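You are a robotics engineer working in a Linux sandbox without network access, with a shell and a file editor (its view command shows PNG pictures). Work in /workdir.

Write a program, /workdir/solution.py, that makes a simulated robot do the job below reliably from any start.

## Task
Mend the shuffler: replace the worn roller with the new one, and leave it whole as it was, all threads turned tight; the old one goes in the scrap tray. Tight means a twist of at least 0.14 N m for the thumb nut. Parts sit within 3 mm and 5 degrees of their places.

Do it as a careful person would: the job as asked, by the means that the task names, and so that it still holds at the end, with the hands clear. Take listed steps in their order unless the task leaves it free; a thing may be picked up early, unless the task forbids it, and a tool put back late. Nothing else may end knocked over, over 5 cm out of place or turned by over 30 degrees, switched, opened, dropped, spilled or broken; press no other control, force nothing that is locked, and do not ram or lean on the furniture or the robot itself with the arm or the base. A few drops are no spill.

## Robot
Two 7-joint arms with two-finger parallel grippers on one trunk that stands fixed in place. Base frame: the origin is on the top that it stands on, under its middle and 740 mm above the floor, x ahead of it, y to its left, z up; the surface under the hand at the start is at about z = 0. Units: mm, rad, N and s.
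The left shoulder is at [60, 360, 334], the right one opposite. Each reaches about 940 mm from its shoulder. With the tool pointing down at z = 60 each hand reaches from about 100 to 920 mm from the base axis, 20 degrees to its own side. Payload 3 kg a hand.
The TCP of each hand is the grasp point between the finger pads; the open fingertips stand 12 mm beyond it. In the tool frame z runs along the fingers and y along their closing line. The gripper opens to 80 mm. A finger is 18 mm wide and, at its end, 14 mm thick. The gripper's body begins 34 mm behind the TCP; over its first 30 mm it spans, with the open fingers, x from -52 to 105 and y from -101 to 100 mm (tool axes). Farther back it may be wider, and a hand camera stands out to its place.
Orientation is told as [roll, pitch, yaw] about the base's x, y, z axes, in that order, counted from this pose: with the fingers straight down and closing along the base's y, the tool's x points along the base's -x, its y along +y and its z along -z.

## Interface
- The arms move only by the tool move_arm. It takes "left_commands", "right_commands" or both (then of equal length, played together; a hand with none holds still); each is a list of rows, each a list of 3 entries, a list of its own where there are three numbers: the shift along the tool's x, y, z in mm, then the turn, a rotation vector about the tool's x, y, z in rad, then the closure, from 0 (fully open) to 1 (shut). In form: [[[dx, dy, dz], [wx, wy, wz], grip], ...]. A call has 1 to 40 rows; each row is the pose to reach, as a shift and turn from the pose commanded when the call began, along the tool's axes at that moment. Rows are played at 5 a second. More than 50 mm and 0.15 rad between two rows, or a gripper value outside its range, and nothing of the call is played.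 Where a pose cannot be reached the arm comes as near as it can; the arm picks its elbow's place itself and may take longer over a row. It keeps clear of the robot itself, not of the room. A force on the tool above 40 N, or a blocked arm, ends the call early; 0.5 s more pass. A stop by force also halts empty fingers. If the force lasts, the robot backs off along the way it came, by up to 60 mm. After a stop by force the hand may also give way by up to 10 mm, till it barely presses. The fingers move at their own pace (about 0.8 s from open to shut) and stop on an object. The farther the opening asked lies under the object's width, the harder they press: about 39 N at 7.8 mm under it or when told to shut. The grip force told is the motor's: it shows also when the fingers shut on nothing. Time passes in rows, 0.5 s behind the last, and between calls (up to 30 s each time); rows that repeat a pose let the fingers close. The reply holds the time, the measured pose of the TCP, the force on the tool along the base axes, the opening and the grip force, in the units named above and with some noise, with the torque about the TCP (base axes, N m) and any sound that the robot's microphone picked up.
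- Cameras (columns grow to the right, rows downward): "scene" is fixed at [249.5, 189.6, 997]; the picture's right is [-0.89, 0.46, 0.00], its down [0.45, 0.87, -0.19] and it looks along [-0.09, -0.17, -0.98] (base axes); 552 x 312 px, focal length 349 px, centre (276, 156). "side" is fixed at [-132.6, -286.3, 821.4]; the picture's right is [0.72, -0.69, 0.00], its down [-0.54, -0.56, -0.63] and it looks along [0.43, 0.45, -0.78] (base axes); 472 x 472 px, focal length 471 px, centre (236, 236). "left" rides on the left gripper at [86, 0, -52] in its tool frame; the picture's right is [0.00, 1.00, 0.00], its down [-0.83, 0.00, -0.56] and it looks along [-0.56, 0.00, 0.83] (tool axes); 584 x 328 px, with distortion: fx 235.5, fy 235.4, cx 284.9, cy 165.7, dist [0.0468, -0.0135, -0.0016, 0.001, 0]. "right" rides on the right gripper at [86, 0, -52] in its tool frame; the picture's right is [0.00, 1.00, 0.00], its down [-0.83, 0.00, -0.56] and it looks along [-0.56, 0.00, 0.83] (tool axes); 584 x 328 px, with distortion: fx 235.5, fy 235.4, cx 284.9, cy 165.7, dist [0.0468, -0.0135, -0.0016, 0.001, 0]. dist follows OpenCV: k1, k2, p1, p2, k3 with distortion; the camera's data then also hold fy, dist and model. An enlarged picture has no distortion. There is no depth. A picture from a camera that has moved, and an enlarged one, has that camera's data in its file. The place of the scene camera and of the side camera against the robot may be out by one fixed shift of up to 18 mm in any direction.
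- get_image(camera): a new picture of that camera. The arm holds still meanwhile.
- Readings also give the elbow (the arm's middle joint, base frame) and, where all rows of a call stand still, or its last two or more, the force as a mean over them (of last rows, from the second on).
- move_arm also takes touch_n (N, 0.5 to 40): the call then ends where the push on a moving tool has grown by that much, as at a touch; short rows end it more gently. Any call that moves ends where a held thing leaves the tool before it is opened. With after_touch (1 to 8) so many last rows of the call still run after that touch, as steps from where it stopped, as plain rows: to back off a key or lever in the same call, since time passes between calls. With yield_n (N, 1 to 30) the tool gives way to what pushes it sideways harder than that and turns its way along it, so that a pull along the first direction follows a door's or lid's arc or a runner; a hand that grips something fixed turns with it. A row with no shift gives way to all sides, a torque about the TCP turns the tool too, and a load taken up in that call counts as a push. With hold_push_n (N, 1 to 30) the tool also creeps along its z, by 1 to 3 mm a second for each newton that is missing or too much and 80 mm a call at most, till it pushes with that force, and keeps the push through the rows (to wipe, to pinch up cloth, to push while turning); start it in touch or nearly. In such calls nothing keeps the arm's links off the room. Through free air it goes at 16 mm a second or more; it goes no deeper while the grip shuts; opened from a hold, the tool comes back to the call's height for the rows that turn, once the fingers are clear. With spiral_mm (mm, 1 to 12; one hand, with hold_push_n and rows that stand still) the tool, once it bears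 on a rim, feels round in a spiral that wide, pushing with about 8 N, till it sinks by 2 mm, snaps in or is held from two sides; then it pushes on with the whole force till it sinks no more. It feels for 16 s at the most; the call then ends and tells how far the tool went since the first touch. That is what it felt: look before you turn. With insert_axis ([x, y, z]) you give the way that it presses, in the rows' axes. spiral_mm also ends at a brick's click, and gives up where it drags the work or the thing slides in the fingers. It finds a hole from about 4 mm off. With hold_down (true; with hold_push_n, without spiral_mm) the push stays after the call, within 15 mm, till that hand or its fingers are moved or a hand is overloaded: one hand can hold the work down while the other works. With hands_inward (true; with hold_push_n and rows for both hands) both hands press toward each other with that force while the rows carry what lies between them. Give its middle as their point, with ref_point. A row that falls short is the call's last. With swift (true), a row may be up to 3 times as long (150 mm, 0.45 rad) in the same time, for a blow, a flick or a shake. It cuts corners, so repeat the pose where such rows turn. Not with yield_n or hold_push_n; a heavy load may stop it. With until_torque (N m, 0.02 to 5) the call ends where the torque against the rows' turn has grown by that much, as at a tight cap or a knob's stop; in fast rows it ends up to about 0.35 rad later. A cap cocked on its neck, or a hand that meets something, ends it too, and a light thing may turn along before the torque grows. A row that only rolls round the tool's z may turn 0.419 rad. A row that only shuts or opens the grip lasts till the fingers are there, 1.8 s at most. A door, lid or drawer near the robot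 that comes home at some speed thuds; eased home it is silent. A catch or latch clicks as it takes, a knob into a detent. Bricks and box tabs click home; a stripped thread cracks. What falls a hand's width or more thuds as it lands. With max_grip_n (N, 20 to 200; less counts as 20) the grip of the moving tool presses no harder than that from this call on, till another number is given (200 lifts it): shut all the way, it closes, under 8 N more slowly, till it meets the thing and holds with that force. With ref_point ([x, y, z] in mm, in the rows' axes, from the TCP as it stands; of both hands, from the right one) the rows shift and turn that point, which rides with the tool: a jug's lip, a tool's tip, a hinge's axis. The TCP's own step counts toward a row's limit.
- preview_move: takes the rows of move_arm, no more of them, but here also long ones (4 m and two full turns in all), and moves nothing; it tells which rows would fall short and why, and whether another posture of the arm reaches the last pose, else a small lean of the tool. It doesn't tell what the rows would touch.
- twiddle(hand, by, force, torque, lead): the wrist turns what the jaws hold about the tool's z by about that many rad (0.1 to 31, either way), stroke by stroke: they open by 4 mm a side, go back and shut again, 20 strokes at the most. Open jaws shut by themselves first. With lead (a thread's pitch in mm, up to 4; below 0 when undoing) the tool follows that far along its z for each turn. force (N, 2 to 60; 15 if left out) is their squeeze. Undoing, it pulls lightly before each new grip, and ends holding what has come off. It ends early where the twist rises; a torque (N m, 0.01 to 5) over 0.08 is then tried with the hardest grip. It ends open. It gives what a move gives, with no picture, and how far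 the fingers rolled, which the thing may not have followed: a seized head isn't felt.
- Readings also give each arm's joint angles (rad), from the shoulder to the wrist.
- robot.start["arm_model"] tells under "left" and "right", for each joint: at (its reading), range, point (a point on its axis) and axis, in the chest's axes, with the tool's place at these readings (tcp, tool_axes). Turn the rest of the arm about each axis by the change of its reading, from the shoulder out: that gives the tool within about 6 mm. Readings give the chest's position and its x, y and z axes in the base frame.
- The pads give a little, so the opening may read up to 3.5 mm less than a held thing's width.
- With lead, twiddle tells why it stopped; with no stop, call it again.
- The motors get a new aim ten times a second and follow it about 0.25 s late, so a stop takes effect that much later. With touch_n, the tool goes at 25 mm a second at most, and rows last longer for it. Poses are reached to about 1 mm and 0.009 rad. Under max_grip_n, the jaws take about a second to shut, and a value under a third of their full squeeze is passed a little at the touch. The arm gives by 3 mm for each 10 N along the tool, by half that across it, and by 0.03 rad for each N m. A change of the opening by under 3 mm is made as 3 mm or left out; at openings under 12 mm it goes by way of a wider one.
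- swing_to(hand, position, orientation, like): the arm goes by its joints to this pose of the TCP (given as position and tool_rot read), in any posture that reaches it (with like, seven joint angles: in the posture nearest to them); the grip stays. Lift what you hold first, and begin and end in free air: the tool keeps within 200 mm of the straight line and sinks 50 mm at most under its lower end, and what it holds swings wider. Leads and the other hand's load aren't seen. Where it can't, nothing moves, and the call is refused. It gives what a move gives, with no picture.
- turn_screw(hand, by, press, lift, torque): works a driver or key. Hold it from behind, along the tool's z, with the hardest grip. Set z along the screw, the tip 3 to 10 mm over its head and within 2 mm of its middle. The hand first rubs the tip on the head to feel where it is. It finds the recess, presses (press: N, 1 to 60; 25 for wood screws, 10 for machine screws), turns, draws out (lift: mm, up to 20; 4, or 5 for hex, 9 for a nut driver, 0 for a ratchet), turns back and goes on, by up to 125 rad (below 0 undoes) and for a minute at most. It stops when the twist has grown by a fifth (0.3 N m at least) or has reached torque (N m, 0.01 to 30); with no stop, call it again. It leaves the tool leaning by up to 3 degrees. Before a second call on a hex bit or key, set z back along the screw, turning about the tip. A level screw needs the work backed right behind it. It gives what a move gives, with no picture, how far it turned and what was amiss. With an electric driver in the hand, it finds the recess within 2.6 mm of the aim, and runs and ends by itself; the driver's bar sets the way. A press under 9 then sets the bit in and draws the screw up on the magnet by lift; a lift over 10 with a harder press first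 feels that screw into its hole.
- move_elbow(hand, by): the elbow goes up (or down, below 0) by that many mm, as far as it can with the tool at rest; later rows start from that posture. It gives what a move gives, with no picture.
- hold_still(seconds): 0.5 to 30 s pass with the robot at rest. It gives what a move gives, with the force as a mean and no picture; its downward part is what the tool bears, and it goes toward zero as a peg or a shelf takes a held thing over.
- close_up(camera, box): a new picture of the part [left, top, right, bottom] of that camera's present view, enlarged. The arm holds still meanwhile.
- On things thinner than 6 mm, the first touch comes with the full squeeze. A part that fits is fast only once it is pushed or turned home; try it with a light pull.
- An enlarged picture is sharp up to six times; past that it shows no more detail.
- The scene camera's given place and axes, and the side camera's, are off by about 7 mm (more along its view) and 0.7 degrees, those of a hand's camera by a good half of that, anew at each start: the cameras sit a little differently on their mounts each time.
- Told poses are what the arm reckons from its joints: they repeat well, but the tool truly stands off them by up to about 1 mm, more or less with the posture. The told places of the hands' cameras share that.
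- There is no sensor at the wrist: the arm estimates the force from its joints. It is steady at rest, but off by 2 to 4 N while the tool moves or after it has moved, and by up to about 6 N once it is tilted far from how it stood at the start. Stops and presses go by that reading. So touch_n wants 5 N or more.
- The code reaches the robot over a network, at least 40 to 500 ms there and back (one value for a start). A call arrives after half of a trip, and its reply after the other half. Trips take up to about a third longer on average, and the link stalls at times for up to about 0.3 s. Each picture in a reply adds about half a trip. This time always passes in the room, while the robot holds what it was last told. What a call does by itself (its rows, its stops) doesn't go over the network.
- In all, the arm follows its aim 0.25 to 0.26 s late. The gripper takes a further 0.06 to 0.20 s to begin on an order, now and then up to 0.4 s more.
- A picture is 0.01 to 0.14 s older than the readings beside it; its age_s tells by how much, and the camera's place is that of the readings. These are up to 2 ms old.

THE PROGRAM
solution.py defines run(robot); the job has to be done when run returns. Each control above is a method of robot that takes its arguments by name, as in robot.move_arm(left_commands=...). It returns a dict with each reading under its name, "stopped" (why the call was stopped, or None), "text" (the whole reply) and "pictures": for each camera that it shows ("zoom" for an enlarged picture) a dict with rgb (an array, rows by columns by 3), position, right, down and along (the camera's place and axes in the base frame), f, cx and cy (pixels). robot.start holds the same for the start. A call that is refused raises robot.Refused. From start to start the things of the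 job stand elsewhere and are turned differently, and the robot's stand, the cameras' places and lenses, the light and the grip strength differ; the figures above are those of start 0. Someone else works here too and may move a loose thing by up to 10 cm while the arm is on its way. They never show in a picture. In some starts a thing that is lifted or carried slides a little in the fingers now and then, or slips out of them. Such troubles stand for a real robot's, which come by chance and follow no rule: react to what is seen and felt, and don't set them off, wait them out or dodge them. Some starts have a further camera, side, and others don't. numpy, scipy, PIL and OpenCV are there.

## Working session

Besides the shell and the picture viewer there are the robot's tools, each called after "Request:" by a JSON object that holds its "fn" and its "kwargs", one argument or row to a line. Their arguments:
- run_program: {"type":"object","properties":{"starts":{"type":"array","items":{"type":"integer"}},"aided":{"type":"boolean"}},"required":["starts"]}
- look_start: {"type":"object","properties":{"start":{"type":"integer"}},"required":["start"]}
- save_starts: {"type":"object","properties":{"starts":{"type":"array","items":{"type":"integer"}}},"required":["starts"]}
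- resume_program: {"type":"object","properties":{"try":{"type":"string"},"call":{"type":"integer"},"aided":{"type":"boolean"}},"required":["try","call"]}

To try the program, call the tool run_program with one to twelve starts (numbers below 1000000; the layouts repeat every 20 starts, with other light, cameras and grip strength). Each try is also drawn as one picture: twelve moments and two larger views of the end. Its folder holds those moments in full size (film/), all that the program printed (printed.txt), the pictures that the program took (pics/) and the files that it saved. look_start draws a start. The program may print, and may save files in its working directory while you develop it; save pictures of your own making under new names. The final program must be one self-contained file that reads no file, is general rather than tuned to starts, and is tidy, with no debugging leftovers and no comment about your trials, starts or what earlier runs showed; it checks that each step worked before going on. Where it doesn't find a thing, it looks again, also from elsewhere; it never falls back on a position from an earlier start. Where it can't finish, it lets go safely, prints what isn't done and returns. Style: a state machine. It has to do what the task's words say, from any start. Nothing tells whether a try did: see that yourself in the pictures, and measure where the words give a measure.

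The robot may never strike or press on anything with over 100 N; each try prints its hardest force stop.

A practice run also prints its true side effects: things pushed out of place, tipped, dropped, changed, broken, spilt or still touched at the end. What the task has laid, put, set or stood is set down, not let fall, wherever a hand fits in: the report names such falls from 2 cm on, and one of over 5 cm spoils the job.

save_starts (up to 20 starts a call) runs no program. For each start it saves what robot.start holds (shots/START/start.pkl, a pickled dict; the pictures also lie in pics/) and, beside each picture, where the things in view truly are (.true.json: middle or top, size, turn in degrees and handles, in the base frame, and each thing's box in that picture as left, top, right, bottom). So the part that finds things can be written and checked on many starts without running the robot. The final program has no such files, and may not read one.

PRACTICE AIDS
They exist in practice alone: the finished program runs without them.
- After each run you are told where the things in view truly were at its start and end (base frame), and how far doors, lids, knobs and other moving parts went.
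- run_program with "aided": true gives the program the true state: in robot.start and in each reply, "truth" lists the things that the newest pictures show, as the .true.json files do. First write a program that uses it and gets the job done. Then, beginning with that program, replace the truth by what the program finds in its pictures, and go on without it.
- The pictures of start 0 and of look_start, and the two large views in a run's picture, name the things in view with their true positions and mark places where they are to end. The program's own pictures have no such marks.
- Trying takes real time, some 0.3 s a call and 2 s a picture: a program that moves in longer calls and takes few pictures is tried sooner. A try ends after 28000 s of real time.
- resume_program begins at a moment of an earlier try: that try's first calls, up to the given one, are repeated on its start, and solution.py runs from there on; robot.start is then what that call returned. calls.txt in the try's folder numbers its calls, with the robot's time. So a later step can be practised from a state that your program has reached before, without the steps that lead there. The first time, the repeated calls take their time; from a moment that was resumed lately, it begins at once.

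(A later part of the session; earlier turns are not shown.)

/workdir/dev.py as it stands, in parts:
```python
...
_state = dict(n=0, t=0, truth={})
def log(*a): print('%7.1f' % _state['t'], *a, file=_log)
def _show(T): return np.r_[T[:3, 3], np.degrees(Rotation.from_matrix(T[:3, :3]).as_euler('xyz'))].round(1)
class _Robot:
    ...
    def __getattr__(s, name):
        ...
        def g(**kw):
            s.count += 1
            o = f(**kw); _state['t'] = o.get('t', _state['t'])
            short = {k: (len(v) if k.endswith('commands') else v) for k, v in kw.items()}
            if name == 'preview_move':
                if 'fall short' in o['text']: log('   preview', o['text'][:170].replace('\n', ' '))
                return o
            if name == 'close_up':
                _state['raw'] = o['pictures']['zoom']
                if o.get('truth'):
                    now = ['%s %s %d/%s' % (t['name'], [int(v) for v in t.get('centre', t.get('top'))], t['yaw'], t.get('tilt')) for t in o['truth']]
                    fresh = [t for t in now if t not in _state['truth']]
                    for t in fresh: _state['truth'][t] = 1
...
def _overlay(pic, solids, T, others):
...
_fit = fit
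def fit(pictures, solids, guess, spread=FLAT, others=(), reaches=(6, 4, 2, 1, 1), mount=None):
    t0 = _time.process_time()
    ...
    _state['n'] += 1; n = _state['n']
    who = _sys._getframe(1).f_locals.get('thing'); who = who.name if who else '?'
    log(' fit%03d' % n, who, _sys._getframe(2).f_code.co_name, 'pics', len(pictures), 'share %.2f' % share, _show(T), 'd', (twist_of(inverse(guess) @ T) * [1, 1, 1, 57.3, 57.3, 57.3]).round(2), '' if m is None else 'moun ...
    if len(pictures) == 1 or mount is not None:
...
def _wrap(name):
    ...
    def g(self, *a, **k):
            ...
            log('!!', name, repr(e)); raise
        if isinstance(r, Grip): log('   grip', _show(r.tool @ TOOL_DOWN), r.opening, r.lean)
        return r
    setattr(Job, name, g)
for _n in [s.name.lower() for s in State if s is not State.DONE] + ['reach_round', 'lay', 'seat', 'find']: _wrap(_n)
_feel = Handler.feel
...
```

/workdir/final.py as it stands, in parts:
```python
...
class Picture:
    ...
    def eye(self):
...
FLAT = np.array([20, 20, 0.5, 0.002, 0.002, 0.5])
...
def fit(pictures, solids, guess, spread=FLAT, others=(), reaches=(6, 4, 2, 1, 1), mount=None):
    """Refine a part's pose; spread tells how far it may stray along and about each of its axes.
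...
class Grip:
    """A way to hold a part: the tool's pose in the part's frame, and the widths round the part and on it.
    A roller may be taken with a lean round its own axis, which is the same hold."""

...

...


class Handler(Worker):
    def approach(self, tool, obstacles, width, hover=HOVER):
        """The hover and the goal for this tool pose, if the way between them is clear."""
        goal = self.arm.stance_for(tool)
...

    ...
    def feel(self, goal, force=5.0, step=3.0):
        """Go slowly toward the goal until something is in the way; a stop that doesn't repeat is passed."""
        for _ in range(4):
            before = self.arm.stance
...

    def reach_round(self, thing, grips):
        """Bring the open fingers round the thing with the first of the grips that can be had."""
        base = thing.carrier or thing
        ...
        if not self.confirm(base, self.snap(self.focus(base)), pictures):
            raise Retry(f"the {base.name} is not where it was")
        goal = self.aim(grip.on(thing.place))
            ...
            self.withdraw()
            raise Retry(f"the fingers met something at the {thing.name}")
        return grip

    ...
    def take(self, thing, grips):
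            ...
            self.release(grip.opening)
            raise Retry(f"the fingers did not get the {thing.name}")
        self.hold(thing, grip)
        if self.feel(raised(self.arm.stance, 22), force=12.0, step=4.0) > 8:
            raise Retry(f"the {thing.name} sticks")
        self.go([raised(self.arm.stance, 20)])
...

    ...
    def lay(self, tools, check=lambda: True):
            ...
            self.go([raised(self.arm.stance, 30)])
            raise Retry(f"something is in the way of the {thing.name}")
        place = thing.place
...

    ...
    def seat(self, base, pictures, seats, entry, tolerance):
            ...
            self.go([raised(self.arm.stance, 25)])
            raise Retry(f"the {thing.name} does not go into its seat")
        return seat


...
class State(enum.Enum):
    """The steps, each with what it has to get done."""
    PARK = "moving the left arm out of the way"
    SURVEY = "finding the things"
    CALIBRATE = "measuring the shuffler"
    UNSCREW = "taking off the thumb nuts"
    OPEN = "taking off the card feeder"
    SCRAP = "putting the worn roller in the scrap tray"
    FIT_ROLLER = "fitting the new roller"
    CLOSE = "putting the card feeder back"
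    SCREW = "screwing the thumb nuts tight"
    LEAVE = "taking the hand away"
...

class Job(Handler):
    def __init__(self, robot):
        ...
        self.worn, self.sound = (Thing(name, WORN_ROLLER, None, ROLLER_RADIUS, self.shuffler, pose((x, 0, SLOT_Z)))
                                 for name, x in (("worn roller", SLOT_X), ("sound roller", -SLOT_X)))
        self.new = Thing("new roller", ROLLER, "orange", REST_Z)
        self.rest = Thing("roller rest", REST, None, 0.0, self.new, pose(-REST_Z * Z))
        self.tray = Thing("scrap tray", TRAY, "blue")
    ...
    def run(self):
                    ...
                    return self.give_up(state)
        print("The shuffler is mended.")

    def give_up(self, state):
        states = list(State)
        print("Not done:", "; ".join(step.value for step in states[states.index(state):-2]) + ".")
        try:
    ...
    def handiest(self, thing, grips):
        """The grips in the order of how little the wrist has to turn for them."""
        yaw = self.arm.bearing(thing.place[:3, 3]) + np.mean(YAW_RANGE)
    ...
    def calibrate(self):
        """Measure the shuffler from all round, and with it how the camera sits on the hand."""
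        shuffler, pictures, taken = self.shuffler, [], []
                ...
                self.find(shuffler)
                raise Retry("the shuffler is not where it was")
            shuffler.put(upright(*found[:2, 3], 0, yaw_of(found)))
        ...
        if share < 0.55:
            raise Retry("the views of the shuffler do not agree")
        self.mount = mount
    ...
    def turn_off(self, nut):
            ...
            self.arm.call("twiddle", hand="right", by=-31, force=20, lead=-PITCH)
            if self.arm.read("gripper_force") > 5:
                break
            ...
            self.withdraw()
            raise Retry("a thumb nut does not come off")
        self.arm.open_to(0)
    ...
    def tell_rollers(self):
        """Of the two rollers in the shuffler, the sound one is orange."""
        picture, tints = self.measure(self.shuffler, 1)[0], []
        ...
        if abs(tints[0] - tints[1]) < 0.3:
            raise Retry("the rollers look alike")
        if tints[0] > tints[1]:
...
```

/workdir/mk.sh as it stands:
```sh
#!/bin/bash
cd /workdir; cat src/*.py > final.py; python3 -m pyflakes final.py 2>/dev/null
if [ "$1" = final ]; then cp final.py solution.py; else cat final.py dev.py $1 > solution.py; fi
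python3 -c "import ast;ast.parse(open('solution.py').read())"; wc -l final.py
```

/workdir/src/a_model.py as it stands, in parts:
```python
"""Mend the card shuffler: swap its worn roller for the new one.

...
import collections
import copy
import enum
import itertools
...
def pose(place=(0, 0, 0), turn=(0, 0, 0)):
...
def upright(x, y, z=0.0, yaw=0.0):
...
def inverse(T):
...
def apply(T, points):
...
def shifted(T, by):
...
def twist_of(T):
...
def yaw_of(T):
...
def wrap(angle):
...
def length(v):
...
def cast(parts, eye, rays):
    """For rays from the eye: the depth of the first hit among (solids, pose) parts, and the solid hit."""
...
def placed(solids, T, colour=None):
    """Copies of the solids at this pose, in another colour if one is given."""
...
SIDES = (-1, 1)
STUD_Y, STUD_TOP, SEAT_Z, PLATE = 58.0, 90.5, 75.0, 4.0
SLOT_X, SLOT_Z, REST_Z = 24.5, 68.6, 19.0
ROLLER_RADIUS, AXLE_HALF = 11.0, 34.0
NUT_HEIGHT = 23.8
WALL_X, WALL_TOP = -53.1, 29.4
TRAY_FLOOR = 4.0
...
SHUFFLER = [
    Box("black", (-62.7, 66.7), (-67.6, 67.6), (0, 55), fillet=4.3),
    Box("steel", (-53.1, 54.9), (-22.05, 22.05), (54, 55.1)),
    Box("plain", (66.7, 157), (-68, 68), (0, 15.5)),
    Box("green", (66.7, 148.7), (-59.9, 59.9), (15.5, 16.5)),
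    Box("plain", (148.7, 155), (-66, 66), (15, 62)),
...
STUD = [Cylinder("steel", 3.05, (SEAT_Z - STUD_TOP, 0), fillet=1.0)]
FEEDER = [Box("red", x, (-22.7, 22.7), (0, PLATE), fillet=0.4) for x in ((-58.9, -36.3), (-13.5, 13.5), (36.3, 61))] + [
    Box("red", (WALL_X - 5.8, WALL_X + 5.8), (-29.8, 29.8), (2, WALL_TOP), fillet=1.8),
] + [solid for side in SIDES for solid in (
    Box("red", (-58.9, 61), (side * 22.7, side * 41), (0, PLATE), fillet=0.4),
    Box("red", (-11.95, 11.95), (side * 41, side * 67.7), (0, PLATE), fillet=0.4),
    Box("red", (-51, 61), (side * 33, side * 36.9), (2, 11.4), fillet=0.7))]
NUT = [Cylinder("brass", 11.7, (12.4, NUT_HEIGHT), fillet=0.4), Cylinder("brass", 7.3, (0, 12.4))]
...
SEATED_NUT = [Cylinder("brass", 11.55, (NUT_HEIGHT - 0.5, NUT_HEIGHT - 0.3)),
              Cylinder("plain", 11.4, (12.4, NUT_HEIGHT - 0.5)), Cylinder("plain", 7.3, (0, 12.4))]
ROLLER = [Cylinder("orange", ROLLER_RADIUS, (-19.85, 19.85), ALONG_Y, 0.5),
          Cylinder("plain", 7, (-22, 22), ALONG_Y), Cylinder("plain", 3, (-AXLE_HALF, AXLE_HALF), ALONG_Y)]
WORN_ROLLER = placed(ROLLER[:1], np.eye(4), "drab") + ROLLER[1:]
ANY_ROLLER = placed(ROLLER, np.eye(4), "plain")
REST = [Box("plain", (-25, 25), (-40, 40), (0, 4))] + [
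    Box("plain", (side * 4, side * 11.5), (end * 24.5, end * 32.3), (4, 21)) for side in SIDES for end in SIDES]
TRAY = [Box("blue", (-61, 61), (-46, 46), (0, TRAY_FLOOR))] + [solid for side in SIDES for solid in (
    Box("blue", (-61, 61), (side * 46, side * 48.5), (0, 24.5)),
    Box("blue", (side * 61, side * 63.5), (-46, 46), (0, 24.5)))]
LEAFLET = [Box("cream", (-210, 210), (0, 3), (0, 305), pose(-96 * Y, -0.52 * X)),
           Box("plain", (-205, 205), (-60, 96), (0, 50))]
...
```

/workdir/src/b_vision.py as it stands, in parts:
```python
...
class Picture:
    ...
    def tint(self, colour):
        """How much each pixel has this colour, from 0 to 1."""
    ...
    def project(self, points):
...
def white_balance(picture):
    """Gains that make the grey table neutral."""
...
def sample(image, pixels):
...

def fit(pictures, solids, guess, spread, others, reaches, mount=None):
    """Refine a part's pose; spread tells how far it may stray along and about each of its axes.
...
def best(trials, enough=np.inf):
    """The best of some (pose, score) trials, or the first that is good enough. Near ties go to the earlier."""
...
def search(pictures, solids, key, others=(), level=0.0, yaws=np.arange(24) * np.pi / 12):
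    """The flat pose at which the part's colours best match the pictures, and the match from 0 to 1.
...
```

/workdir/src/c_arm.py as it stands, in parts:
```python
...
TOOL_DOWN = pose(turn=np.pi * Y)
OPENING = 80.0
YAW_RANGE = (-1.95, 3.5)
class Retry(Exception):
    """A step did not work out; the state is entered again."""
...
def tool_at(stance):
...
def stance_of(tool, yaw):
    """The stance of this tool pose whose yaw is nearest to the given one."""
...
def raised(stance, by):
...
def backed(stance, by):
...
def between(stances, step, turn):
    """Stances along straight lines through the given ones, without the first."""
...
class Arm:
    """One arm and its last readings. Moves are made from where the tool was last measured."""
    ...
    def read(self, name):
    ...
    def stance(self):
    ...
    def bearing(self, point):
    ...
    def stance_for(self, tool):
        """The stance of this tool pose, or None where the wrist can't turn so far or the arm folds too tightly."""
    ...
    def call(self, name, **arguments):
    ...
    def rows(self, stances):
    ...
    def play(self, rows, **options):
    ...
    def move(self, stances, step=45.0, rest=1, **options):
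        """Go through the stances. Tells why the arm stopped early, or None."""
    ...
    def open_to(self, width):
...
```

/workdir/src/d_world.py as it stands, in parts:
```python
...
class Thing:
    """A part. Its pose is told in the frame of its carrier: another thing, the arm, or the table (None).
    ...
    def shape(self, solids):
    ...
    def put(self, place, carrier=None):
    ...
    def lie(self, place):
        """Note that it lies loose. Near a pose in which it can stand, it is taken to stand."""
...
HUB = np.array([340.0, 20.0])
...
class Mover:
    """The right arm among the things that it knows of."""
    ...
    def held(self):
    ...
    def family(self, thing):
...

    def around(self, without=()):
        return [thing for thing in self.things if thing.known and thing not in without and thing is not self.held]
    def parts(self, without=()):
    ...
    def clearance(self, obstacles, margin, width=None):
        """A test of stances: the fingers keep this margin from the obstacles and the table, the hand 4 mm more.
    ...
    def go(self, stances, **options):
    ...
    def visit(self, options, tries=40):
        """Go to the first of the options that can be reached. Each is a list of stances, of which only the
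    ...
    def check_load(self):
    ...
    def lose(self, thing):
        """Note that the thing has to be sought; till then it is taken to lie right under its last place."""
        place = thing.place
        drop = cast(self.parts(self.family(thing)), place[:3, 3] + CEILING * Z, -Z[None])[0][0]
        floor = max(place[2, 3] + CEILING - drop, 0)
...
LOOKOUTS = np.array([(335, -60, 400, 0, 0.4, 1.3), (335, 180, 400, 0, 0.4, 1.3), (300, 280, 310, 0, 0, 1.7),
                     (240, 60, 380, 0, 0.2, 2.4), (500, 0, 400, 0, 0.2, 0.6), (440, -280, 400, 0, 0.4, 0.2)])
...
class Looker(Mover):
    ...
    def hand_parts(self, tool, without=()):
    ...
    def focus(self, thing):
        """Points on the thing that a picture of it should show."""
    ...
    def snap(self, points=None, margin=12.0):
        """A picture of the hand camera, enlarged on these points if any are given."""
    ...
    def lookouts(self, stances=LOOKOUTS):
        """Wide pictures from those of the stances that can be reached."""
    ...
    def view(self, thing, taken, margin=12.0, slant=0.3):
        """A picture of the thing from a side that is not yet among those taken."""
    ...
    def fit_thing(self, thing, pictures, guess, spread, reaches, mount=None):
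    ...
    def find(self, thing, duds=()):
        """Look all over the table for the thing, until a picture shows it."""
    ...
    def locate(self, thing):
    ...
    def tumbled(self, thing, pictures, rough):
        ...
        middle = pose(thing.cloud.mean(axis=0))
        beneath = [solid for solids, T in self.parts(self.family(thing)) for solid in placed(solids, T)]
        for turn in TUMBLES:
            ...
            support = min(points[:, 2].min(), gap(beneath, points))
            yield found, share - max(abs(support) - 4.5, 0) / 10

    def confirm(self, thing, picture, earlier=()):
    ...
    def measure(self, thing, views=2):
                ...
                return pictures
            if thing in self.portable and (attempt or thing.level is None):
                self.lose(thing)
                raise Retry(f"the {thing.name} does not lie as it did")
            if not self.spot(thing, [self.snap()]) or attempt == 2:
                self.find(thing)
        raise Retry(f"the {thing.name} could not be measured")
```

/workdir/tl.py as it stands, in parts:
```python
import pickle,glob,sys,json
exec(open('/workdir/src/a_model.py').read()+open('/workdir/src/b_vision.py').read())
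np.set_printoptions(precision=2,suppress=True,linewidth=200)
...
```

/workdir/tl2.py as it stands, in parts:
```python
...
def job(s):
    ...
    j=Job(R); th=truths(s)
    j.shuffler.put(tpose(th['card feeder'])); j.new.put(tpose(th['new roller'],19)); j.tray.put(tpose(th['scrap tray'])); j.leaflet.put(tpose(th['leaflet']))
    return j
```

```bash
cd /workdir; python3 - <<'E'
def sub(f,a,b,n=1):
    s=open(f).read(); assert s.count(a)>=1,(f,a); open(f,'w').write(s.replace(a,b,n))
D='/workdir/src/d_world.py'
sub(D,'''            if thing in self.portable and (attempt or thing.level is None):
                self.lose(thing)
                raise Retry(f"the {thing.name} does not lie as it did")
            if not self.spot(thing, [self.snap()]) or attempt == 2:
                self.find(thing)
''','''            if attempt < 2 and thing.level is not None and self.spot(thing, [self.snap()]):
                continue
            if thing in self.portable:
                self.lose(thing)
                raise Retry(f"the {thing.name} does not lie as it did")
            self.find(thing)
''')
sub(D,'max(abs(support) - 4.5, 0) / 10','max(abs(support) - 4.5 - np.ptp(thing.levels), 0) / 10')
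sub(D,'''        place = thing.place
        drop = cast(self.parts(self.family(thing)), place''','''        self.detach(thing)
        place = thing.place
        drop = cast(self.parts([thing]), place''')
sub(D,'''    def around(self, without=()):''','''    def detach(self, thing):
        """What was told in the thing's frame stays where it is."""
        for other in self.family(thing)[1:]:
            other.put(other.place)

    def around(self, without=()):''')
sub(D,'self.parts(self.family(thing)) for solid in placed(solids, T)]','self.parts([thing]) for solid in placed(solids, T)]')
E
cat > src/e_hands.py <<'E'


# ---------------------------------------------------------------- taking, laying and seating parts

HOVER = 35.0
LOOSENED = 13.0
IN_HAND = np.array([4, 0.2, 4, 0.003, 0.2, 0.003])


class Grip:
    """A way to hold a part: the tool's pose in the part's frame, and the widths round the part and on it.
    The hand may come with a turn that is no part of the hold, such as one round a roller's own axis."""

    def __init__(self, tool, opening, width, turn=np.eye(4)):
        self.tool, self.opening, self.width, self.turn = tool, opening, width, turn

    def on(self, place):
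        return place @ self.turn @ self.tool


class Handler(Looker):
    """The arm with its fingers: takes parts, lays them down and seats them."""

    def approach(self, tool, clear, hover=HOVER):
        """The hover and the goal for this tool pose, if the way between them is clear."""
        goal = self.arm.stance_for(tool)
        if goal is None or not clear(goal):
            return None
        above = raised(goal, hover) if self.held else backed(goal, hover)
        return [above, goal] if all(map(clear, between([goal, above], 12, 1))) else None

    def aim(self, tool):
        return stance_of(tool, self.arm.stance[5])

    def feel(self, goal, force=5.0, step=3.0):
        """Go slowly toward the goal until something is in the way; a stop that doesn't repeat is passed.
        Tells how far the goal is off."""
        for _ in range(4):
            before = self.arm.stance
            stopped = self.arm.move([goal], step=step, rest=0, touch_n=force)
            self.check_load()
            after = self.arm.stance
            if not stopped or length((after - before)[:3]) < 1 or length((after - goal)[:3]) < 5:
                break
        return length((after - goal)[:3])

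    def withdraw(self):
        self.go([backed(self.arm.stance, HOVER + 10)])

    def release(self):
        self.arm.open_to(self.held_width + LOOSENED)
        self.withdraw()

    # ------------------------------------------------------------ taking

    def reach_round(self, thing, grips):
        """Bring the open fingers round the thing with the first of the grips that can be had."""
        base = thing.carrier or thing
        pictures = self.measure(base)
        obstacles = self.obstacles([thing])
        clears = {opening: self.clearance(obstacles, 1, opening) for opening in {grip.opening for grip in grips}}
        self.arm.open_to(grips[0].opening)
        options = ((self.approach(grip.on(thing.place), clears[grip.opening]), grip) for grip in grips)
        grip = self.visit(option for option in options if option[0])
        if abs(self.arm.width - grip.opening) > 3:
            self.arm.open_to(grip.opening)
        if not self.confirm(base, self.snap(self.focus(base)), pictures):
            raise Retry(f"the {base.name} is not where it was")
        goal = self.aim(grip.on(thing.place))
        self.go([backed(goal, 20)], rest=0)
        if self.feel(goal, force=7.0, step=5.0) > 3.5:
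            self.withdraw()
            raise Retry(f"the fingers met something at the {thing.name}")
        return grip

    def shut_on(self, thing, grip):
        """Shut the fingers, which centre and square the thing between them."""
        self.arm.open_to(0)
        if abs(self.arm.width - grip.width) > 3:
            self.arm.open_to(grip.opening)
            self.withdraw()
            raise Retry(f"the fingers did not get the {thing.name}")
        self.held_width = self.arm.width

    def take(self, thing, grips):
        grip = self.reach_round(thing, grips)
        self.shut_on(thing, grip)
        error = twist_of(inverse(self.arm.place) @ grip.on(thing.place))
        self.detach(thing)
        before = thing.carrier, thing.local
        thing.carrier, thing.local = self.arm, pose(error[:3] * (1, 0, 1), error[3:] * Y) @ inverse(grip.tool)
        gripped = self.arm.stance
        if self.feel(raised(gripped, 22), force=12.0, step=4.0) > 8:
            self.feel(gripped)
            thing.carrier, thing.local = before
            self.release()
            raise Retry(f"the {thing.name} sticks")
        self.go([raised(self.arm.stance, 20)])

    def check_hold(self):
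        """Measure how the held thing sits in the fingers, where it may have slid."""
        thing = self.held
        picture, tool = self.snap(apply(thing.place, thing.cloud)), self.arm.place
        solids, others = placed(thing.solids, thing.local), self.parts() + self.hand_parts(tool, [thing])
        found, share = best((fit([picture], solids, tool, IN_HAND, others, reaches)[:2]
                             for reaches in ((4, 2, 1, 1), (10, 7, 4, 2, 1, 1))), enough=0.8)
        if share > 0.45:
            thing.put(found @ thing.local, self.arm)

    # ------------------------------------------------------------ setting down

    def carry(self, places, hover, base=None, pictures=()):
        """Bring the held thing over the first of these places, on the base or the table, that can be had.
        Gives that place and the stance in which the thing is there."""
        def tool(place):
            return (base.place @ place if base else place) @ inverse(thing.local)

        thing = self.held
        self.check_hold()
        clear = self.clearance(self.obstacles(), 1, self.held_width + LOOSENED)
        options = ((self.approach(tool(place), clear, hover), place) for place in places)
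        place = self.visit(option for option in options if option[0])
        if base and not self.confirm(base, self.snap(), pictures):
            raise Retry(f"the {base.name} is not where it was")
        self.check_hold()
        return place, self.aim(tool(place))

    def free_spots(self, thing):
        """Some points of the table with room for the thing and the hand, the handiest first."""
        obstacles = self.obstacles()
        room = length(thing.cloud[:, :2]).max() + 35 + 0.35 * obstacles[:, 2]
        spots = np.array([(x, y) for x in range(240, 620, 20) for y in range(-420, 140, 20)], float)
        span = length(spots - self.arm.shoulder[:2])
        chosen = []
        for spot in spots[np.argsort(length(spots - HUB) + 2.5 * np.maximum(400 - span, 0))]:
            if np.all(length(obstacles[:, :2] - spot) > room) and all(length(spot - other) > 50 for other in chosen):
                chosen.append(spot)
        return chosen[:6]

    def layings(self, spots, floor, tilts, yaw=0.0):
        """Poses of the held thing over the spots with its lowest point on the floor. It is tilted, about the
        line on which the fingers close, no more than it has to be, and turned as little as may be."""
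        thing = self.held
        turns = sorted(np.arange(-6, 6) * np.pi / 6, key=abs)
        for tilt, spot, turn in itertools.product(tilts, spots, turns):
            place = upright(*spot, 0, yaw_of(thing.place) - yaw + turn) @ pose(turn=tilt * thing.local[1, :3])
            place[2, 3] = floor - apply(place, thing.cloud)[:, 2].min()
            yield place

    def lay(self, places, base=None, pictures=()):
        """Set the held thing down at one of the places, and see that it lies there."""
        thing = self.held
        _, goal = self.carry(places, 45, base, pictures)
        self.go([raised(goal, 18)], rest=0)
        if self.feel(raised(goal, -6)) > 13:
            bump = Thing("something", placed(thing.solids, np.eye(4), "plain"), local=thing.place @ pose(-10 * Z))
            self.things.append(bump)
            self.go([raised(self.arm.stance, 35)])
            raise Retry(f"something is in the way of the {thing.name}")
        place = thing.place
        if place[2, 2] > 0.8:
            place = upright(*place[:2, 3], thing.levels[-1] + (TRAY_FLOOR if base else 0), yaw_of(place))
        thing.lie(place)
        self.release()
        self.measure(thing, 1)

    def lay_aside(self):
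        """Lay the held thing on the table as upright as the hold allows; a nut may have to go on its side."""
        tilts = (0, 0.1, 0.2, 0.3) + ((0.38, 1.25, 1.55, 1.85, 2.1) if self.held.key == "brass" else ())
        self.lay(self.layings(self.free_spots(self.held), 0.0, both_ways(tilts)))

    def seat(self, base, pictures, seats, entry):
        """Lower the held thing into the first of these seats on the base that can be had; it enters a seat
        this far above it. Where the hold suits none of them, the thing is laid aside to be taken anew."""
        thing = self.held
        try:
            _, goal = self.carry(seats, entry + 25, base, pictures)
        except NoWay:
            self.lay_aside()
            raise Retry(f"the {thing.name} has to be taken another way")
        for height in (entry + 14, entry + 4):
            self.go([raised(goal, height)], rest=0)
        self.feel(raised(goal, -6), step=2.0)
        if self.arm.stance[2] - goal[2] > 2.5:
            down = self.arm.place[:3, :3].T @ -Z
            self.arm.play(self.arm.rows([self.arm.stance]), hold_push_n=8, spiral_mm=3, insert_axis=down.tolist())
            self.check_load()
        if not -4.5 < self.arm.stance[2] - goal[2] < 2.5:
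            self.go([raised(goal, entry + 25)])
            raise Retry(f"the {thing.name} does not go into its seat")


def both_ways(angles):
    return [sign * angle for angle in angles for sign in ((1, -1) if angle else (1,))]
E
cat > src/f_job.py <<'E'


# ---------------------------------------------------------------- the job

def from_above(x, y, z, yaw, pitch=0.0, back=0.0):
    """The tool at a point of a part, drawn back along its own axis."""
    return tool_at(np.array([x, y, z, 0, pitch, yaw])) @ pose(-back * Z)


def roller_grips():
    """Holds on a roller's rubber, the plainest first. Where room is short the hand leans and pitches, keeps
    to one end, and at last comes askew, which turns the roller a little as the fingers shut."""
    ways = itertools.product((0, 0.2, -0.2, -0.35, 0.45, 0.6, 0.72), both_ways((0, 0.12, 0.22, 0.31)),
                             both_ways((0, 0.18, 0.33)), both_ways((0, 8)), QUARTERS)
    for pitch, lean, skew, along, yaw in sorted(ways, key=lambda way: np.abs(way[:4]) @ (2, 1, 5, 0.03)):
        back = 5 if max(abs(pitch), abs(lean)) < 0.3 else 7
        opening = 42 if skew else 34 if abs(lean) > 0.3 else 38
        yield Grip(from_above(0, along, 0, yaw, pitch, back), opening, 21, pose(turn=skew * Z) @ pose(turn=lean * Y))


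QUARTERS = (np.pi / 2, -np.pi / 2)
ROLLER_GRIPS = list(roller_grips())
FEEDER_GRIPS = [Grip(from_above(WALL_X, 0, WALL_TOP - 10, yaw, pitch, 2), 36, 12)
                for pitch in (0, 0.25, -0.25, 0.5, 0.7) for yaw in QUARTERS]
NUT_GRIPS = [Grip(from_above(0, 0, NUT_HEIGHT, yaw), 38, 21) for yaw in np.arange(12) * np.pi / 6]
# Holds for a nut that has toppled or can't be reached from straight above, in the order of how nearly
# upright they let it be set down.
SLANTED_NUT_GRIPS = [Grip(from_above(0, 0, NUT_HEAD, yaw, pitch, 7), 38, 21)
                     for pitch in (0.3, -0.3, 0.55, 0.8, -0.5, 1.0, -0.65, 1.15, -0.78, 1.25, -0.87, 1.5, -1.1,
                                   1.8, -1.4, -1.9, 2.1, -2.35, 2.4, 2.7, -2.7, 3.1)
                     for yaw in QUARTERS + (0, np.pi)]

FEEDER_SEAT = pose(SEAT_Z * Z)
NUT_SEATS = [pose((0, side * STUD_Y, SEAT_Z + PLATE)) for side in SIDES]
IN_SEAT = np.array([3, 3, 5, 0.03, 0.03, 0.03])
THREAD_LENGTH, LEAD_IN, PITCH = 6.5, 5.0, 1.0
TIGHT = 0.22
PARKING = [(420, 560, 0.5), (250, 720, 1.1), (60, 770, 1.57), (-140, 710, 2.1)]
ATTEMPTS = 12


class State(enum.Enum):
    """The steps, each with what it has to get done. RECOVER breaks in whenever a part is lost."""
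    PARK = "moving the left arm out of the way"
    SURVEY = "finding the things"
    CALIBRATE = "measuring the shuffler"
    UNSCREW = "taking off the thumb nuts"
    OPEN = "taking off the card feeder"
    SCRAP = "putting the worn roller in the scrap tray"
    FIT_ROLLER = "fitting the new roller"
    CLOSE = "putting the card feeder back"
    SCREW = "screwing the thumb nuts tight"
    INSPECT = "checking the work"
    RECOVER = "seeking a lost part"
    DONE = "nothing"


class Job(Handler):

    def __init__(self, robot):
        super().__init__(robot)
        studs = [solid for side in SIDES for solid in placed(STUD, pose((0, side * STUD_Y, STUD_TOP)))]
        self.shuffler = Thing("shuffler", SHUFFLER + studs, "green")
        self.feeder = Thing("card feeder", FEEDER, "red", carrier=self.shuffler, local=FEEDER_SEAT)
        self.nuts = [Thing("thumb nut", SEATED_NUT, "brass", axis=Z, carrier=self.shuffler, local=seat)
                     for seat in NUT_SEATS]
        self.worn, self.sound = (
            Thing(name, ANY_ROLLER, key, (ROLLER_RADIUS,), Y, self.shuffler, pose((x, 0, SLOT_Z)))
            for name, key, x in (("worn roller", "drab", SLOT_X), ("sound roller", "orange", -SLOT_X)))
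        self.new = Thing("new roller", ROLLER, "orange", (REST_Z, ROLLER_RADIUS), Y)
        self.rest = Thing("roller rest", REST, carrier=self.new, local=pose(-REST_Z * Z))
        self.tray = Thing("scrap tray", TRAY, "blue")
        self.leaflet = Thing("leaflet", LEAFLET, "cream")
        self.portable = [self.feeder, *self.nuts, self.worn, self.new]
        self.things = [self.shuffler, *self.portable, self.sound, self.rest, self.tray, self.leaflet]
        self.slot = None
        self.seated = []

    def run(self):
        state, failures = State.PARK, collections.Counter()
        while state is not State.DONE:
            step = State.RECOVER if self.lost else state
            try:
                state = getattr(self, step.name.lower())() or state
            except (Retry, self.robot.Refused) as trouble:
                print(f"While {step.value}: {trouble}.")
                failures[step] += 1
                if failures[step] >= ATTEMPTS:
                    return self.give_up(state)
        self.leave()
        print("The shuffler is mended.")

    def give_up(self, state):
        """Say what is left, and set down what is held: on a free spot, or else on whatever is under it."""
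        steps = list(State)
        print("Not done:", "; ".join(step.value for step in steps[steps.index(state):-2]) + ".")
        with contextlib.suppress(Retry, self.robot.Refused):
            if self.held:
                self.lay_aside()
        with contextlib.suppress(Retry, self.robot.Refused):
            if self.held:
                self.feel(raised(self.arm.stance, -self.arm.stance[2]))
                self.held.lie(self.held.place)
                self.release()
        self.leave()

    def leave(self):
        """Take the hand up and away from the things."""
        with contextlib.suppress(Retry, self.robot.Refused):
            self.visit(([stance], None) for stance in LOOKOUTS)

    # ------------------------------------------------------------ the states; each gives the next, or None to stay

    def park(self):
        left = Arm(self.robot, "left")
        above = left.stance
        above[2] = 400
        stopped = left.move([above] + [np.array([x, y, 400, 0, 0, yaw]) for x, y, yaw in PARKING])
        if stopped:
            raise Retry(stopped)
        self.go([raised(self.arm.stance, 400 - self.arm.stance[2])])
        return State.SURVEY

    def survey(self):
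        self.visit(([stance], None) for stance in LOOKOUTS)
        self.gains = self.gains * white_balance(self.snap())
        pictures = [self.snap(), *self.lookouts(LOOKOUTS[1:2])]
        found, score = search(pictures, LEAFLET, "cream", yaws=np.radians(np.arange(-150, -29, 15)))
        if score > 0.3:
            self.leaflet.put(fit(pictures, LEAFLET, found, 3 * FLAT, (), (30, 20, 12, 8))[0])
        pictures += self.lookouts(LOOKOUTS[2:3])
        for thing in (self.shuffler, self.tray, self.new):
            if not self.spot(thing, pictures):
                self.find(thing)
        return State.CALIBRATE

    def calibrate(self):
        """Measure the shuffler from all round, and with it how the camera sits on the hand."""
        shuffler, pictures, taken = self.shuffler, [], []
        for _ in range(4):
            pictures.append(self.view(shuffler, taken))
            found, share, _ = self.fit_thing(shuffler, pictures[-1:], shuffler.place, FLAT * (1, 1, 10, 1, 1, 1),
                                             (14, 9, 6, 4, 2, 1))
            if share < 0.45:
                self.find(shuffler)
                raise Retry("the shuffler is not where it was")
            shuffler.put(upright(*found[:2, 3], 0, yaw_of(found)))
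        found, share, mount = self.fit_thing(shuffler, pictures, shuffler.place, FLAT, (12, 8, 5, 3, 2, 1, 1), self.mount)
        if share < 0.55:
            raise Retry("the views of the shuffler do not agree")
        self.mount = mount
        shuffler.put(found)
        return State.UNSCREW

    def unscrew(self):
        nut = self.held or min(self.nuts, key=lambda nut: (self.stands_aside(nut), nut.carrier is self.shuffler))
        if self.stands_aside(nut):
            return State.OPEN
        if nut.carrier is self.shuffler:
            self.turn_off(nut)
        elif not self.held:
            self.take(nut, self.nut_grips(nut))
        self.set_up(nut)

    def open(self):
        if self.stands_aside(self.feeder):
            return State.SCRAP
        if not self.held:
            self.take(self.feeder, self.feeder_grips())
        self.lay_aside()

    def scrap(self):
        if self.slot is None:
            self.tell_rollers()
        pictures = self.measure(self.tray)
        if self.scrapped():
            return State.FIT_ROLLER
        if not self.held:
            self.take(self.worn, ROLLER_GRIPS)
        self.worn.shape(WORN_ROLLER)
        spots = [(0, 0), (18, 0), (-18, 0), (0, 7), (0, -7)]
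        tilts = both_ways((0, 0.15, 0.3, 0.45, 0.6))
        self.lay(self.layings(spots, TRAY_FLOOR, tilts, yaw_of(self.tray.place)), self.tray, pictures)

    def fit_roller(self):
        if self.new.carrier is self.shuffler:
            self.check_seated(self.new)
            return State.CLOSE
        pictures = self.measure(self.shuffler)
        if not self.held:
            self.take(self.new, ROLLER_GRIPS)
        self.seat(self.shuffler, pictures, [self.slot, self.slot @ pose(turn=np.pi * Z)], 9.5)
        self.new.carrier, self.new.local = self.shuffler, self.slot
        self.release()

    def close(self):
        if self.feeder.carrier is self.shuffler:
            self.check_seated(self.feeder)
            return State.SCREW
        pictures = self.measure(self.shuffler)
        if not self.held:
            self.take(self.feeder, self.feeder_grips())
        self.seat(self.shuffler, pictures, [FEEDER_SEAT], STUD_TOP - SEAT_Z)
        self.feeder.carrier, self.feeder.local = self.shuffler, FEEDER_SEAT
        self.release()

    def screw(self):
        nut, seat = next(((nut, seat) for nut, seat in zip(self.nuts, NUT_SEATS) if nut not in self.seated), (None, None))
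        if nut is None:
            return State.INSPECT
        if nut.carrier is self.shuffler:
            self.reach_round(nut, self.nut_grips(nut))
        else:
            self.start_on_stud(nut, seat)
        tight = self.tighten()
        height = (inverse(seat) @ self.sighted(nut))[2, 3]
        nut.local = shifted(seat, np.clip(height, 0, THREAD_LENGTH) * Z)
        if not tight:
            raise Retry("a thumb nut is not tight yet")
        if height > 1.5:
            self.turn_off(nut)
            raise Retry("a thumb nut jammed before it was home")
        nut.local = seat
        self.seated.append(nut)

    def inspect(self):
        self.measure(self.tray)
        self.measure(self.worn, 1)
        return State.DONE if self.scrapped() else State.SCRAP

    def recover(self):
        thing = self.lost
        self.arm.open_to(40)
        self.go([raised(self.arm.stance, np.clip(160 - self.arm.stance[2], 0, 60))])
        self.locate(thing)
        self.lost = None
        if thing is self.new and thing.level == REST_Z:
            self.rest.carrier, self.rest.local = thing, pose(-REST_Z * Z)

    # ------------------------------------------------------------ parts of the steps

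    def stands_aside(self, thing):
        return thing.carrier is None and thing.level is not None

    def scrapped(self):
        """Whether the worn roller lies within the tray."""
        x, y, z = (inverse(self.tray.place) @ self.worn.place)[:3, 3]
        return self.worn.carrier is None and abs(x) < 54 and abs(y) < 39 and z < TRAY_FLOOR + ROLLER_RADIUS + 4

    def handiest(self, thing, grips):
        """The grips in the order of how little the wrist has to turn for them."""
        yaw = self.arm.bearing(thing.place[:3, 3]) + np.mean(YAW_RANGE)
        return sorted(grips, key=lambda grip: abs(wrap(yaw_of(grip.on(thing.place) @ TOOL_DOWN) - yaw)))

    def nut_grips(self, nut):
        return self.handiest(nut, NUT_GRIPS) + ([] if nut.carrier else SLANTED_NUT_GRIPS)

    def feeder_grips(self):
        """Those grips come first with which the hand fits at the feeder's seat too."""
        clear = self.clearance(self.obstacles([self.feeder]), 1, FEEDER_GRIPS[0].opening)
        seat = self.shuffler.place @ FEEDER_SEAT
        return sorted(FEEDER_GRIPS, key=lambda grip: self.approach(grip.on(seat), clear) is None)

    def set_up(self, nut):
        self.lay_aside()
        if not self.stands_aside(nut):
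            raise Retry("a thumb nut does not stand upright yet")

    def turn_off(self, nut):
        """Turn a nut off its stud, and hold it."""
        grip = self.reach_round(nut, self.nut_grips(nut))
        for _ in range(12):
            if self.arm.call("twiddle", hand="right", by=-31, force=20, lead=-PITCH) and self.arm.read("gripper_force") > 5:
                break
        else:
            self.withdraw()
            raise Retry("a thumb nut does not come off")
        self.arm.open_to(0)
        nut.shape(NUT)
        nut.carrier, nut.local, self.held_width = self.arm, inverse(grip.tool), max(self.arm.width, grip.width - 1)
        self.check_load()
        self.go([raised(self.arm.stance, 28)])

    def start_on_stud(self, nut, seat):
        """Put a nut on the tip of its stud, and leave the fingers square round it."""
        pictures = self.measure(self.shuffler)
        if not self.held:
            self.take(nut, self.nut_grips(nut))
        if nut.local[2, 2] > -np.cos(0.35):
            self.set_up(nut)
            raise Retry("a thumb nut had to be set upright")
        tip = shifted(seat, THREAD_LENGTH * Z)
        self.seat(self.shuffler, pictures, [tip @ pose(turn=turn * Z) for turn in np.arange(12) * np.pi / 6], LEAD_IN)
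        nut.shape(SEATED_NUT)
        nut.carrier, nut.local = self.shuffler, tip
        square = np.r_[apply(nut.place, NUT_HEIGHT * Z), 0, 0, self.arm.stance[5]]
        if length((self.arm.stance - square) * (1, 1, 0.6, 60, 60, 0)) > 2:
            self.arm.open_to(self.held_width + LOOSENED)
            self.go([square], step=5.0)

    def tighten(self):
        """Turn the nut between the fingers down, and let go of it. Tells whether its twist rose far enough."""
        for _ in range(12):
            stopped = self.arm.call("twiddle", hand="right", by=31, force=20, lead=PITCH, torque=TIGHT)
            if stopped:
                break
        self.arm.open_to(38)
        self.withdraw()
        return "torque asked for" in (stopped or "")

    def tell_rollers(self):
        """Of the two rollers in the shuffler, the sound one is orange."""
        picture, tints = self.measure(self.shuffler, 1)[0], []
        for roller in (self.worn, self.sound):
            crest = apply(roller.place, [(0, y, ROLLER_RADIUS / 2) for y in range(-12, 13, 2)])
            tints.append(sample(picture.tint("orange"), picture.project(crest)[0][None]).mean())
        if abs(tints[0] - tints[1]) < 0.3:
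            raise Retry("the rollers look alike")
        if tints[0] > tints[1]:
            self.worn.local, self.sound.local = self.sound.local, self.worn.local
        self.sound.shape(ROLLER)
        self.slot = self.worn.local

    def sighted(self, thing):
        """The pose, in the shuffler's frame, in which a part is seen that was just left on it."""
        pictures = self.measure(self.shuffler)
        found, share = best((self.fit_thing(thing, pictures, thing.place, IN_SEAT, reaches)[:2] for reaches in WIDENING),
                            enough=0.8)
        if share < 0.4:
            thing.shape(NUT if thing in self.nuts else thing.solids)
            self.lose(thing)
            raise Retry(f"the {thing.name} is not seen in its place")
        return inverse(self.shuffler.place) @ found

    def check_seated(self, thing):
        found = self.sighted(thing)
        if length(apply(found, thing.cloud) - apply(thing.local, thing.cloud)).max() > 3:
            thing.lie(self.shuffler.place @ found)
            raise Retry(f"the {thing.name} does not sit in its place")


def run(robot):
    Job(robot).run()
E
python3 - <<'E'
def sub(f,a,b,n=1):
    s=open(f).read(); assert s.count(a)>=1,(f,a); open(f,'w').write(s.replace(a,b,n))
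A='/workdir/src/a_model.py'
sub(A,'import copy\n','import contextlib\nimport copy\n')
sub(A,'NUT_HEIGHT = 23.8','NUT_HEAD, NUT_HEIGHT = 18.1, 23.8')
E
./mk.sh; cat > t12.py <<'E'
exec(open('tl2.py').read())
import sys
for s in range(20):
    j=job(s); t0=time.time()
    for t in [j.feeder,*j.nuts]: t.local=None
    ob=j.obstacles([j.new]); cl={o:j.clearance(ob,1,o) for o in (34,38,42)}
    ok=[(k,a[1]) for k,g in enumerate(ROLLER_GRIPS) for a in [j.approach(g.on(j.new.place),cl[g.opening])] if a]
    g=ROLLER_GRIPS[ok[0][0]] if ok else None
    print(s,len(ok),[k for k,_ in ok[:6]],ok[0][1] if ok else '',twist_of(g.turn)[3:] if g else '','%.1fs'%(time.time()-t0),end=' | ')
    j.worn.carrier,j.worn.local=j.arm,inverse(ROLLER_GRIPS[0].tool); j.held_width=20.4
    cl=j.clearance(j.obstacles(),1,33.4)
    for p in j.layings([(0,0),(18,0),(-18,0),(0,7),(0,-7)],4,both_ways((0,.15,.3,.45,.6)),yaw_of(j.tray.place)):
        a=j.approach(j.tray.place@p@inverse(j.worn.local),cl,45)
        if a: print(a[1]); break
    else: print('NO TRAY')
E
python3 t12.py
```

```text
1565 final.py
0 86 [16, 17, 36, 37, 50, 51] [296.8  303.98  25.67  -0.31  -0.    -0.38] [ 0.   -0.31  0.  ] 1.6s | [ 205.37 -149.35   22.76   -0.      0.15    1.05]
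1 370 [0, 1, 2, 3, 4, 5] [265.   297.    24.     0.    -0.     0.14] [0. 0. 0.] 2.0s | [ 206.28 -181.26   25.13    0.      0.3     0.52]
2 303 [8, 9, 16, 17, 34, 35] [391.25 244.06  23.88  -0.22  -0.    -0.23] [ 0.   -0.22  0.  ] 1.8s | [ 305. -200.   20.    0.   -0.    0.]
3 92 [22, 23, 40, 45, 61, 84] [223.31 291.3   23.96  -0.12  -0.     0.35] [ 0.   -0.12  0.  ] 1.5s | [ 255.75 -182.     22.76    0.      0.15    0.  ]
4 30 [93, 113, 255, 299, 435, 461] [203.9  330.33  23.87   0.12  -0.2    3.55] [ 0.   -0.12  0.  ] 1.3s | [ 305. -100.   20.    0.   -0.   -0.]
5 504 [0, 1, 2, 3, 4, 5] [361.   333.    24.     0.     0.     0.58] [0. 0. 0.] 2.0s | [ 305. -150.   20.    0.   -0.    0.]
6 186 [4, 5, 8, 9, 17, 22] [252.82 306.57  23.96  -0.12  -0.     0.3 ] [ 0.   -0.12  0.  ] 1.6s | [ 206.28 -181.26   25.13    0.      0.3     0.52]
7 9 [546, 1066, 1128, 1168, 1285, 1288] [116.45 202.18  25.53   0.32   0.19   0.09] [ 0.03  0.31 -0.18] 1.3s | [ 255. -150.   20.    0.   -0.   -0.]
8 638 [0, 1, 2, 3, 4, 5] [354.   311.    24.    -0.     0.    -0.61] [0. 0. 0.] 2.1s | [392.  46.  20.   0.  -0.   0.]
9 858 [0, 1, 2, 3, 4, 5] [312.   256.    24.     0.    -0.     0.12] [0. 0. 0.] 2.9s | [ 305.75 -250.     22.76   -0.      0.15   -0.  ]
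10 729 [0, 1, 2, 3, 4, 5] [358.   271.    24.     0.    -0.     0.59] [0. 0. 0.] 2.4s | [ 255.75 -182.     22.76    0.      0.15    0.  ]
11 780 [0, 1, 2, 3, 4, 5] [273.   275.    24.     0.     0.     0.49] [0. 0. 0.] 2.8s | [ 305. -200.   20.    0.   -0.    0.]
12 611 [0, 1, 2, 3, 4, 5] [344.   323.    24.     0.    -0.     0.09] [0. 0. 0.] 2.2s | [ 305. -150.   20.    0.   -0.   -0.]
13 482 [0, 1, 2, 3, 4, 5] [241.   268.    24.    -0.    -0.    -0.33] [0. 0. 0.] 2.4s | [ 255.75 -182.     22.76   -0.      0.15   -0.  ]
14 79 [4, 5, 22, 23, 24, 25] [375.2  320.56  23.96  -0.12  -0.    -0.35] [ 0.   -0.12  0.  ] 1.1s | [ 305. -150.   20.    0.   -0.   -0.]
15 281 [3, 7, 11, 15, 19, 29] [192.98 293.4   23.96  -0.12  -0.     3.11] [0.   0.12 0.  ] 1.8s | [ 305.   -150.     20.     -0.     -0.     -0.52]
16 98 [304, 370, 450, 478, 495, 516] [182.   273.67  24.78  -0.     0.6    0.4 ] [0. 0. 0.] 1.4s | [ 305. -100.   20.    0.   -0.    0.]
17 80 [4, 5, 8, 9, 16, 17] [232.34 259.49  23.96  -0.12  -0.    -0.61] [ 0.   -0.12  0.  ] 1.3s | [ 206.28 -181.26   25.13    0.      0.3     0.52]
18 38 [120, 127, 158, 163, 190, 195] [196.69 416.57  25.3    0.     0.45  -0.49] [0. 0. 0.] 0.5s | [305.   -50.    20.    -0.    -0.    -0.52]
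19 424 [4, 5, 8, 9, 16, 17] [323.77 254.55  23.96  -0.12  -0.     0.4 ] [ 0.   -0.12  0.  ] 2.0s | [ 255.75 -182.     22.76    0.      0.15    0.  ]
```

```bash
cd /workdir; python3 - <<'E'
def sub(f,a,b,n=1):
    s=open(f).read(); assert s.count(a)>=1,(f,a); open(f,'w').write(s.replace(a,b,n))
F='/workdir/src/f_job.py'
s=open(F).read(); i=s.index('def roller_grips'); k=s.index('QUARTERS = ')
s=s[:i]+'''def roller_grips():
    """Holds on a roller, each with its awkwardness. Where room is short the hand leans and pitches, keeps to
    one end, takes the axle by its ends, or comes askew, which turns the roller a little as the fingers shut."""
    for pitch, lean, skew, along, yaw in itertools.product(
            (0, 0.2, -0.2, -0.35, 0.45, 0.6, 0.72), both_ways((0, 0.12, 0.22, 0.31)), both_ways((0, 0.18, 0.33)),
            both_ways((0, 8)), QUARTERS):
        tool = from_above(0, along, 0, yaw, pitch, 5 if max(abs(pitch), abs(lean)) < 0.3 else 7)
        opening = 42 if skew else 34 if abs(lean) > 0.3 else 38
        yield (np.abs([pitch, lean, skew, along]) @ (2, 1, 5, 0.03),
               Grip(tool, opening, 21, pose(turn=skew * Z) @ pose(turn=lean * Y)))
    for lean, yaw in itertools.product(both_ways((0, 0.3, 0.55)), (0, np.pi)):
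        yield 1.1 + abs(lean), Grip(from_above(0, 0, 0, yaw, 0, 5), OPENING, 2 * AXLE_HALF, pose(turn=lean * Y))


'''+s[k:]
open(F,'w').write(s)
sub(F,'ROLLER_GRIPS = list(roller_grips())','ROLLER_GRIPS = [grip for _, grip in sorted(roller_grips(), key=lambda entry: entry[0])]')
sub('/workdir/src/e_hands.py','self.clearance(self.obstacles(), 1, self.held_width + LOOSENED)','self.clearance(self.obstacles(), 1, min(self.held_width + LOOSENED, OPENING))')
D='/workdir/dev.py'
sub(D,"def fit(pictures, solids, guess, spread=FLAT, others=(), reaches=(6, 4, 2, 1, 1), mount=None):","def fit(pictures, solids, guess, spread, others, reaches, mount=None):")
sub(D,"""    who = _sys._getframe(1).f_locals.get('thing'); who = who.name if who else '?'
    log(' fit%03d' % n, who, _sys._getframe(2).f_code.co_name,""","""    fr = _sys._getframe(1); who = None
    while fr and (fr.f_code.co_name in ('fit_thing', 'refit', '<genexpr>', 'best')): fr = fr.f_back
    who = fr.f_locals.get('thing'); who = who.name if who else '?'
    if fr.f_code.co_name == 'tumbled':
        _state.setdefault('tum', []).append('%.2f' % share); _state['pics'] = pictures
        return T, share, m
    log(' fit%03d' % n, who, fr.f_code.co_name,""")
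sub(D,"['reach_round', 'lay', 'seat', 'find']","['reach_round', 'lay', 'seat', 'find', 'locate']")
sub(D,"log('   grip', _show(r.tool @ TOOL_DOWN), r.opening, r.lean)","log('   grip', _show(r.tool @ TOOL_DOWN), r.opening, twist_of(r.turn)[3:])")
sub(D,"""            s.count += 1
            o = f(**kw);""","""            s.count += 1
            if name == 'move_arm' and _state.get('drop') is not None and 'right_commands' in kw:
                rows = kw['right_commands']; k = _state['drop']
                if k < len(rows):
                    _state['drop'] = None
                    rows = [[a, b, c if i < k else max(0, 1 - (_state['w'] + 9) / 80)] for i, (a, b, c) in enumerate(rows[:k + 3])]
                    f(right_commands=rows + rows[-1:]); o = f(right_commands=[[[0, 0, 0], [0, 0, 0], 1]] * 2)
                    o['stopped'] = 'the held thing left the tool'; _state['t'] = o['t']
                    log('!! INJECTED DROP at', o['right_position'], 'row', k); return o
                _state['drop'] -= len(rows)
            o = f(**kw);""")
s=open(D).read(); i=s.index('def run(robot)')
s=s[:i]+'''_locate = Job.locate
def _locate2(self, thing):
    _state['tum'] = []
    try: _locate(self, thing)
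    finally:
        log('   located', thing.name, _show(thing.place), thing.level, 'centre', apply(thing.place, (thing.cloud.max(0) + thing.cloud.min(0)) / 2).round(1), 'tilt %d' % np.degrees(np.arccos(np.clip(thing.place[2, 2], -1, 1))), ' '.join(_state['tum']))
        for p in _state.pop('pics', []):
            _state['n'] += 1
            cv2.imwrite('fit%03d.jpg' % _state['n'], _overlay(p, thing.solids, thing.place, self.parts([thing])), [cv2.IMWRITE_JPEG_QUALITY, 85])
        log('   overlays up to', _state['n'])
Job.locate = _locate2
import os as _os, re as _re
_START = int((_re.findall(r'start(\\d+)', _os.getcwd()) or [0])[0]); log('cwd', _os.getcwd())
_rng = np.random.default_rng(_START); _dropped = set()
_visit = Mover.visit
def _visit2(self, options, tries=40):
    who = _sys._getframe(1).f_code.co_name
    if 100000 <= _START < 200000 and self.held and who == 'carry':
        key = (id(self.held), _sys._getframe(2).f_code.co_name)
        if key not in _dropped:
            _dropped.add(key)
            if _rng.random() < 0.6:
                go = self.go
                def go2(path, **k):
                    if _rng.random() < 0.35: path = [raised(p, _rng.uniform(20, 60)) for p in path[:-1]] + path[-1:]
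                    n = len(between([self.arm.stance] + list(path), 45, .14))
                    _state['drop'], _state['w'] = int(_rng.integers(0, max(1, n - 1))), self.held_width
                    return go(path, **k)
                self.go = go2
                try: return _visit(self, options, tries)
                finally: del self.go; _state['drop'] = None
    return _visit(self, options, tries)
Mover.visit = _visit2
'''+s[i:]
open(D,'w').write(s)
E
./mk.sh; python3 t12.py | cut -c1-110 | sed -n '5p;8p;17p;19p'; wc -l src/*
```

```text
1568 final.py
  265 src/a_model.py
  274 src/b_vision.py
  129 src/c_arm.py
  360 src/d_world.py
  194 src/e_hands.py
  346 src/f_job.py
 1568 totalTraceback (most recent call last):
  File "/workdir/t12.py", line 7, in <module>
    ok=[(k,a[1]) for k,g in enumerate(ROLLER_GRIPS) for a in [j.approach(g.on(j.new.place),cl[g.opening])] if a]
                                                                                           ~~^^^^^^^^^^^
KeyError: 80.0
```

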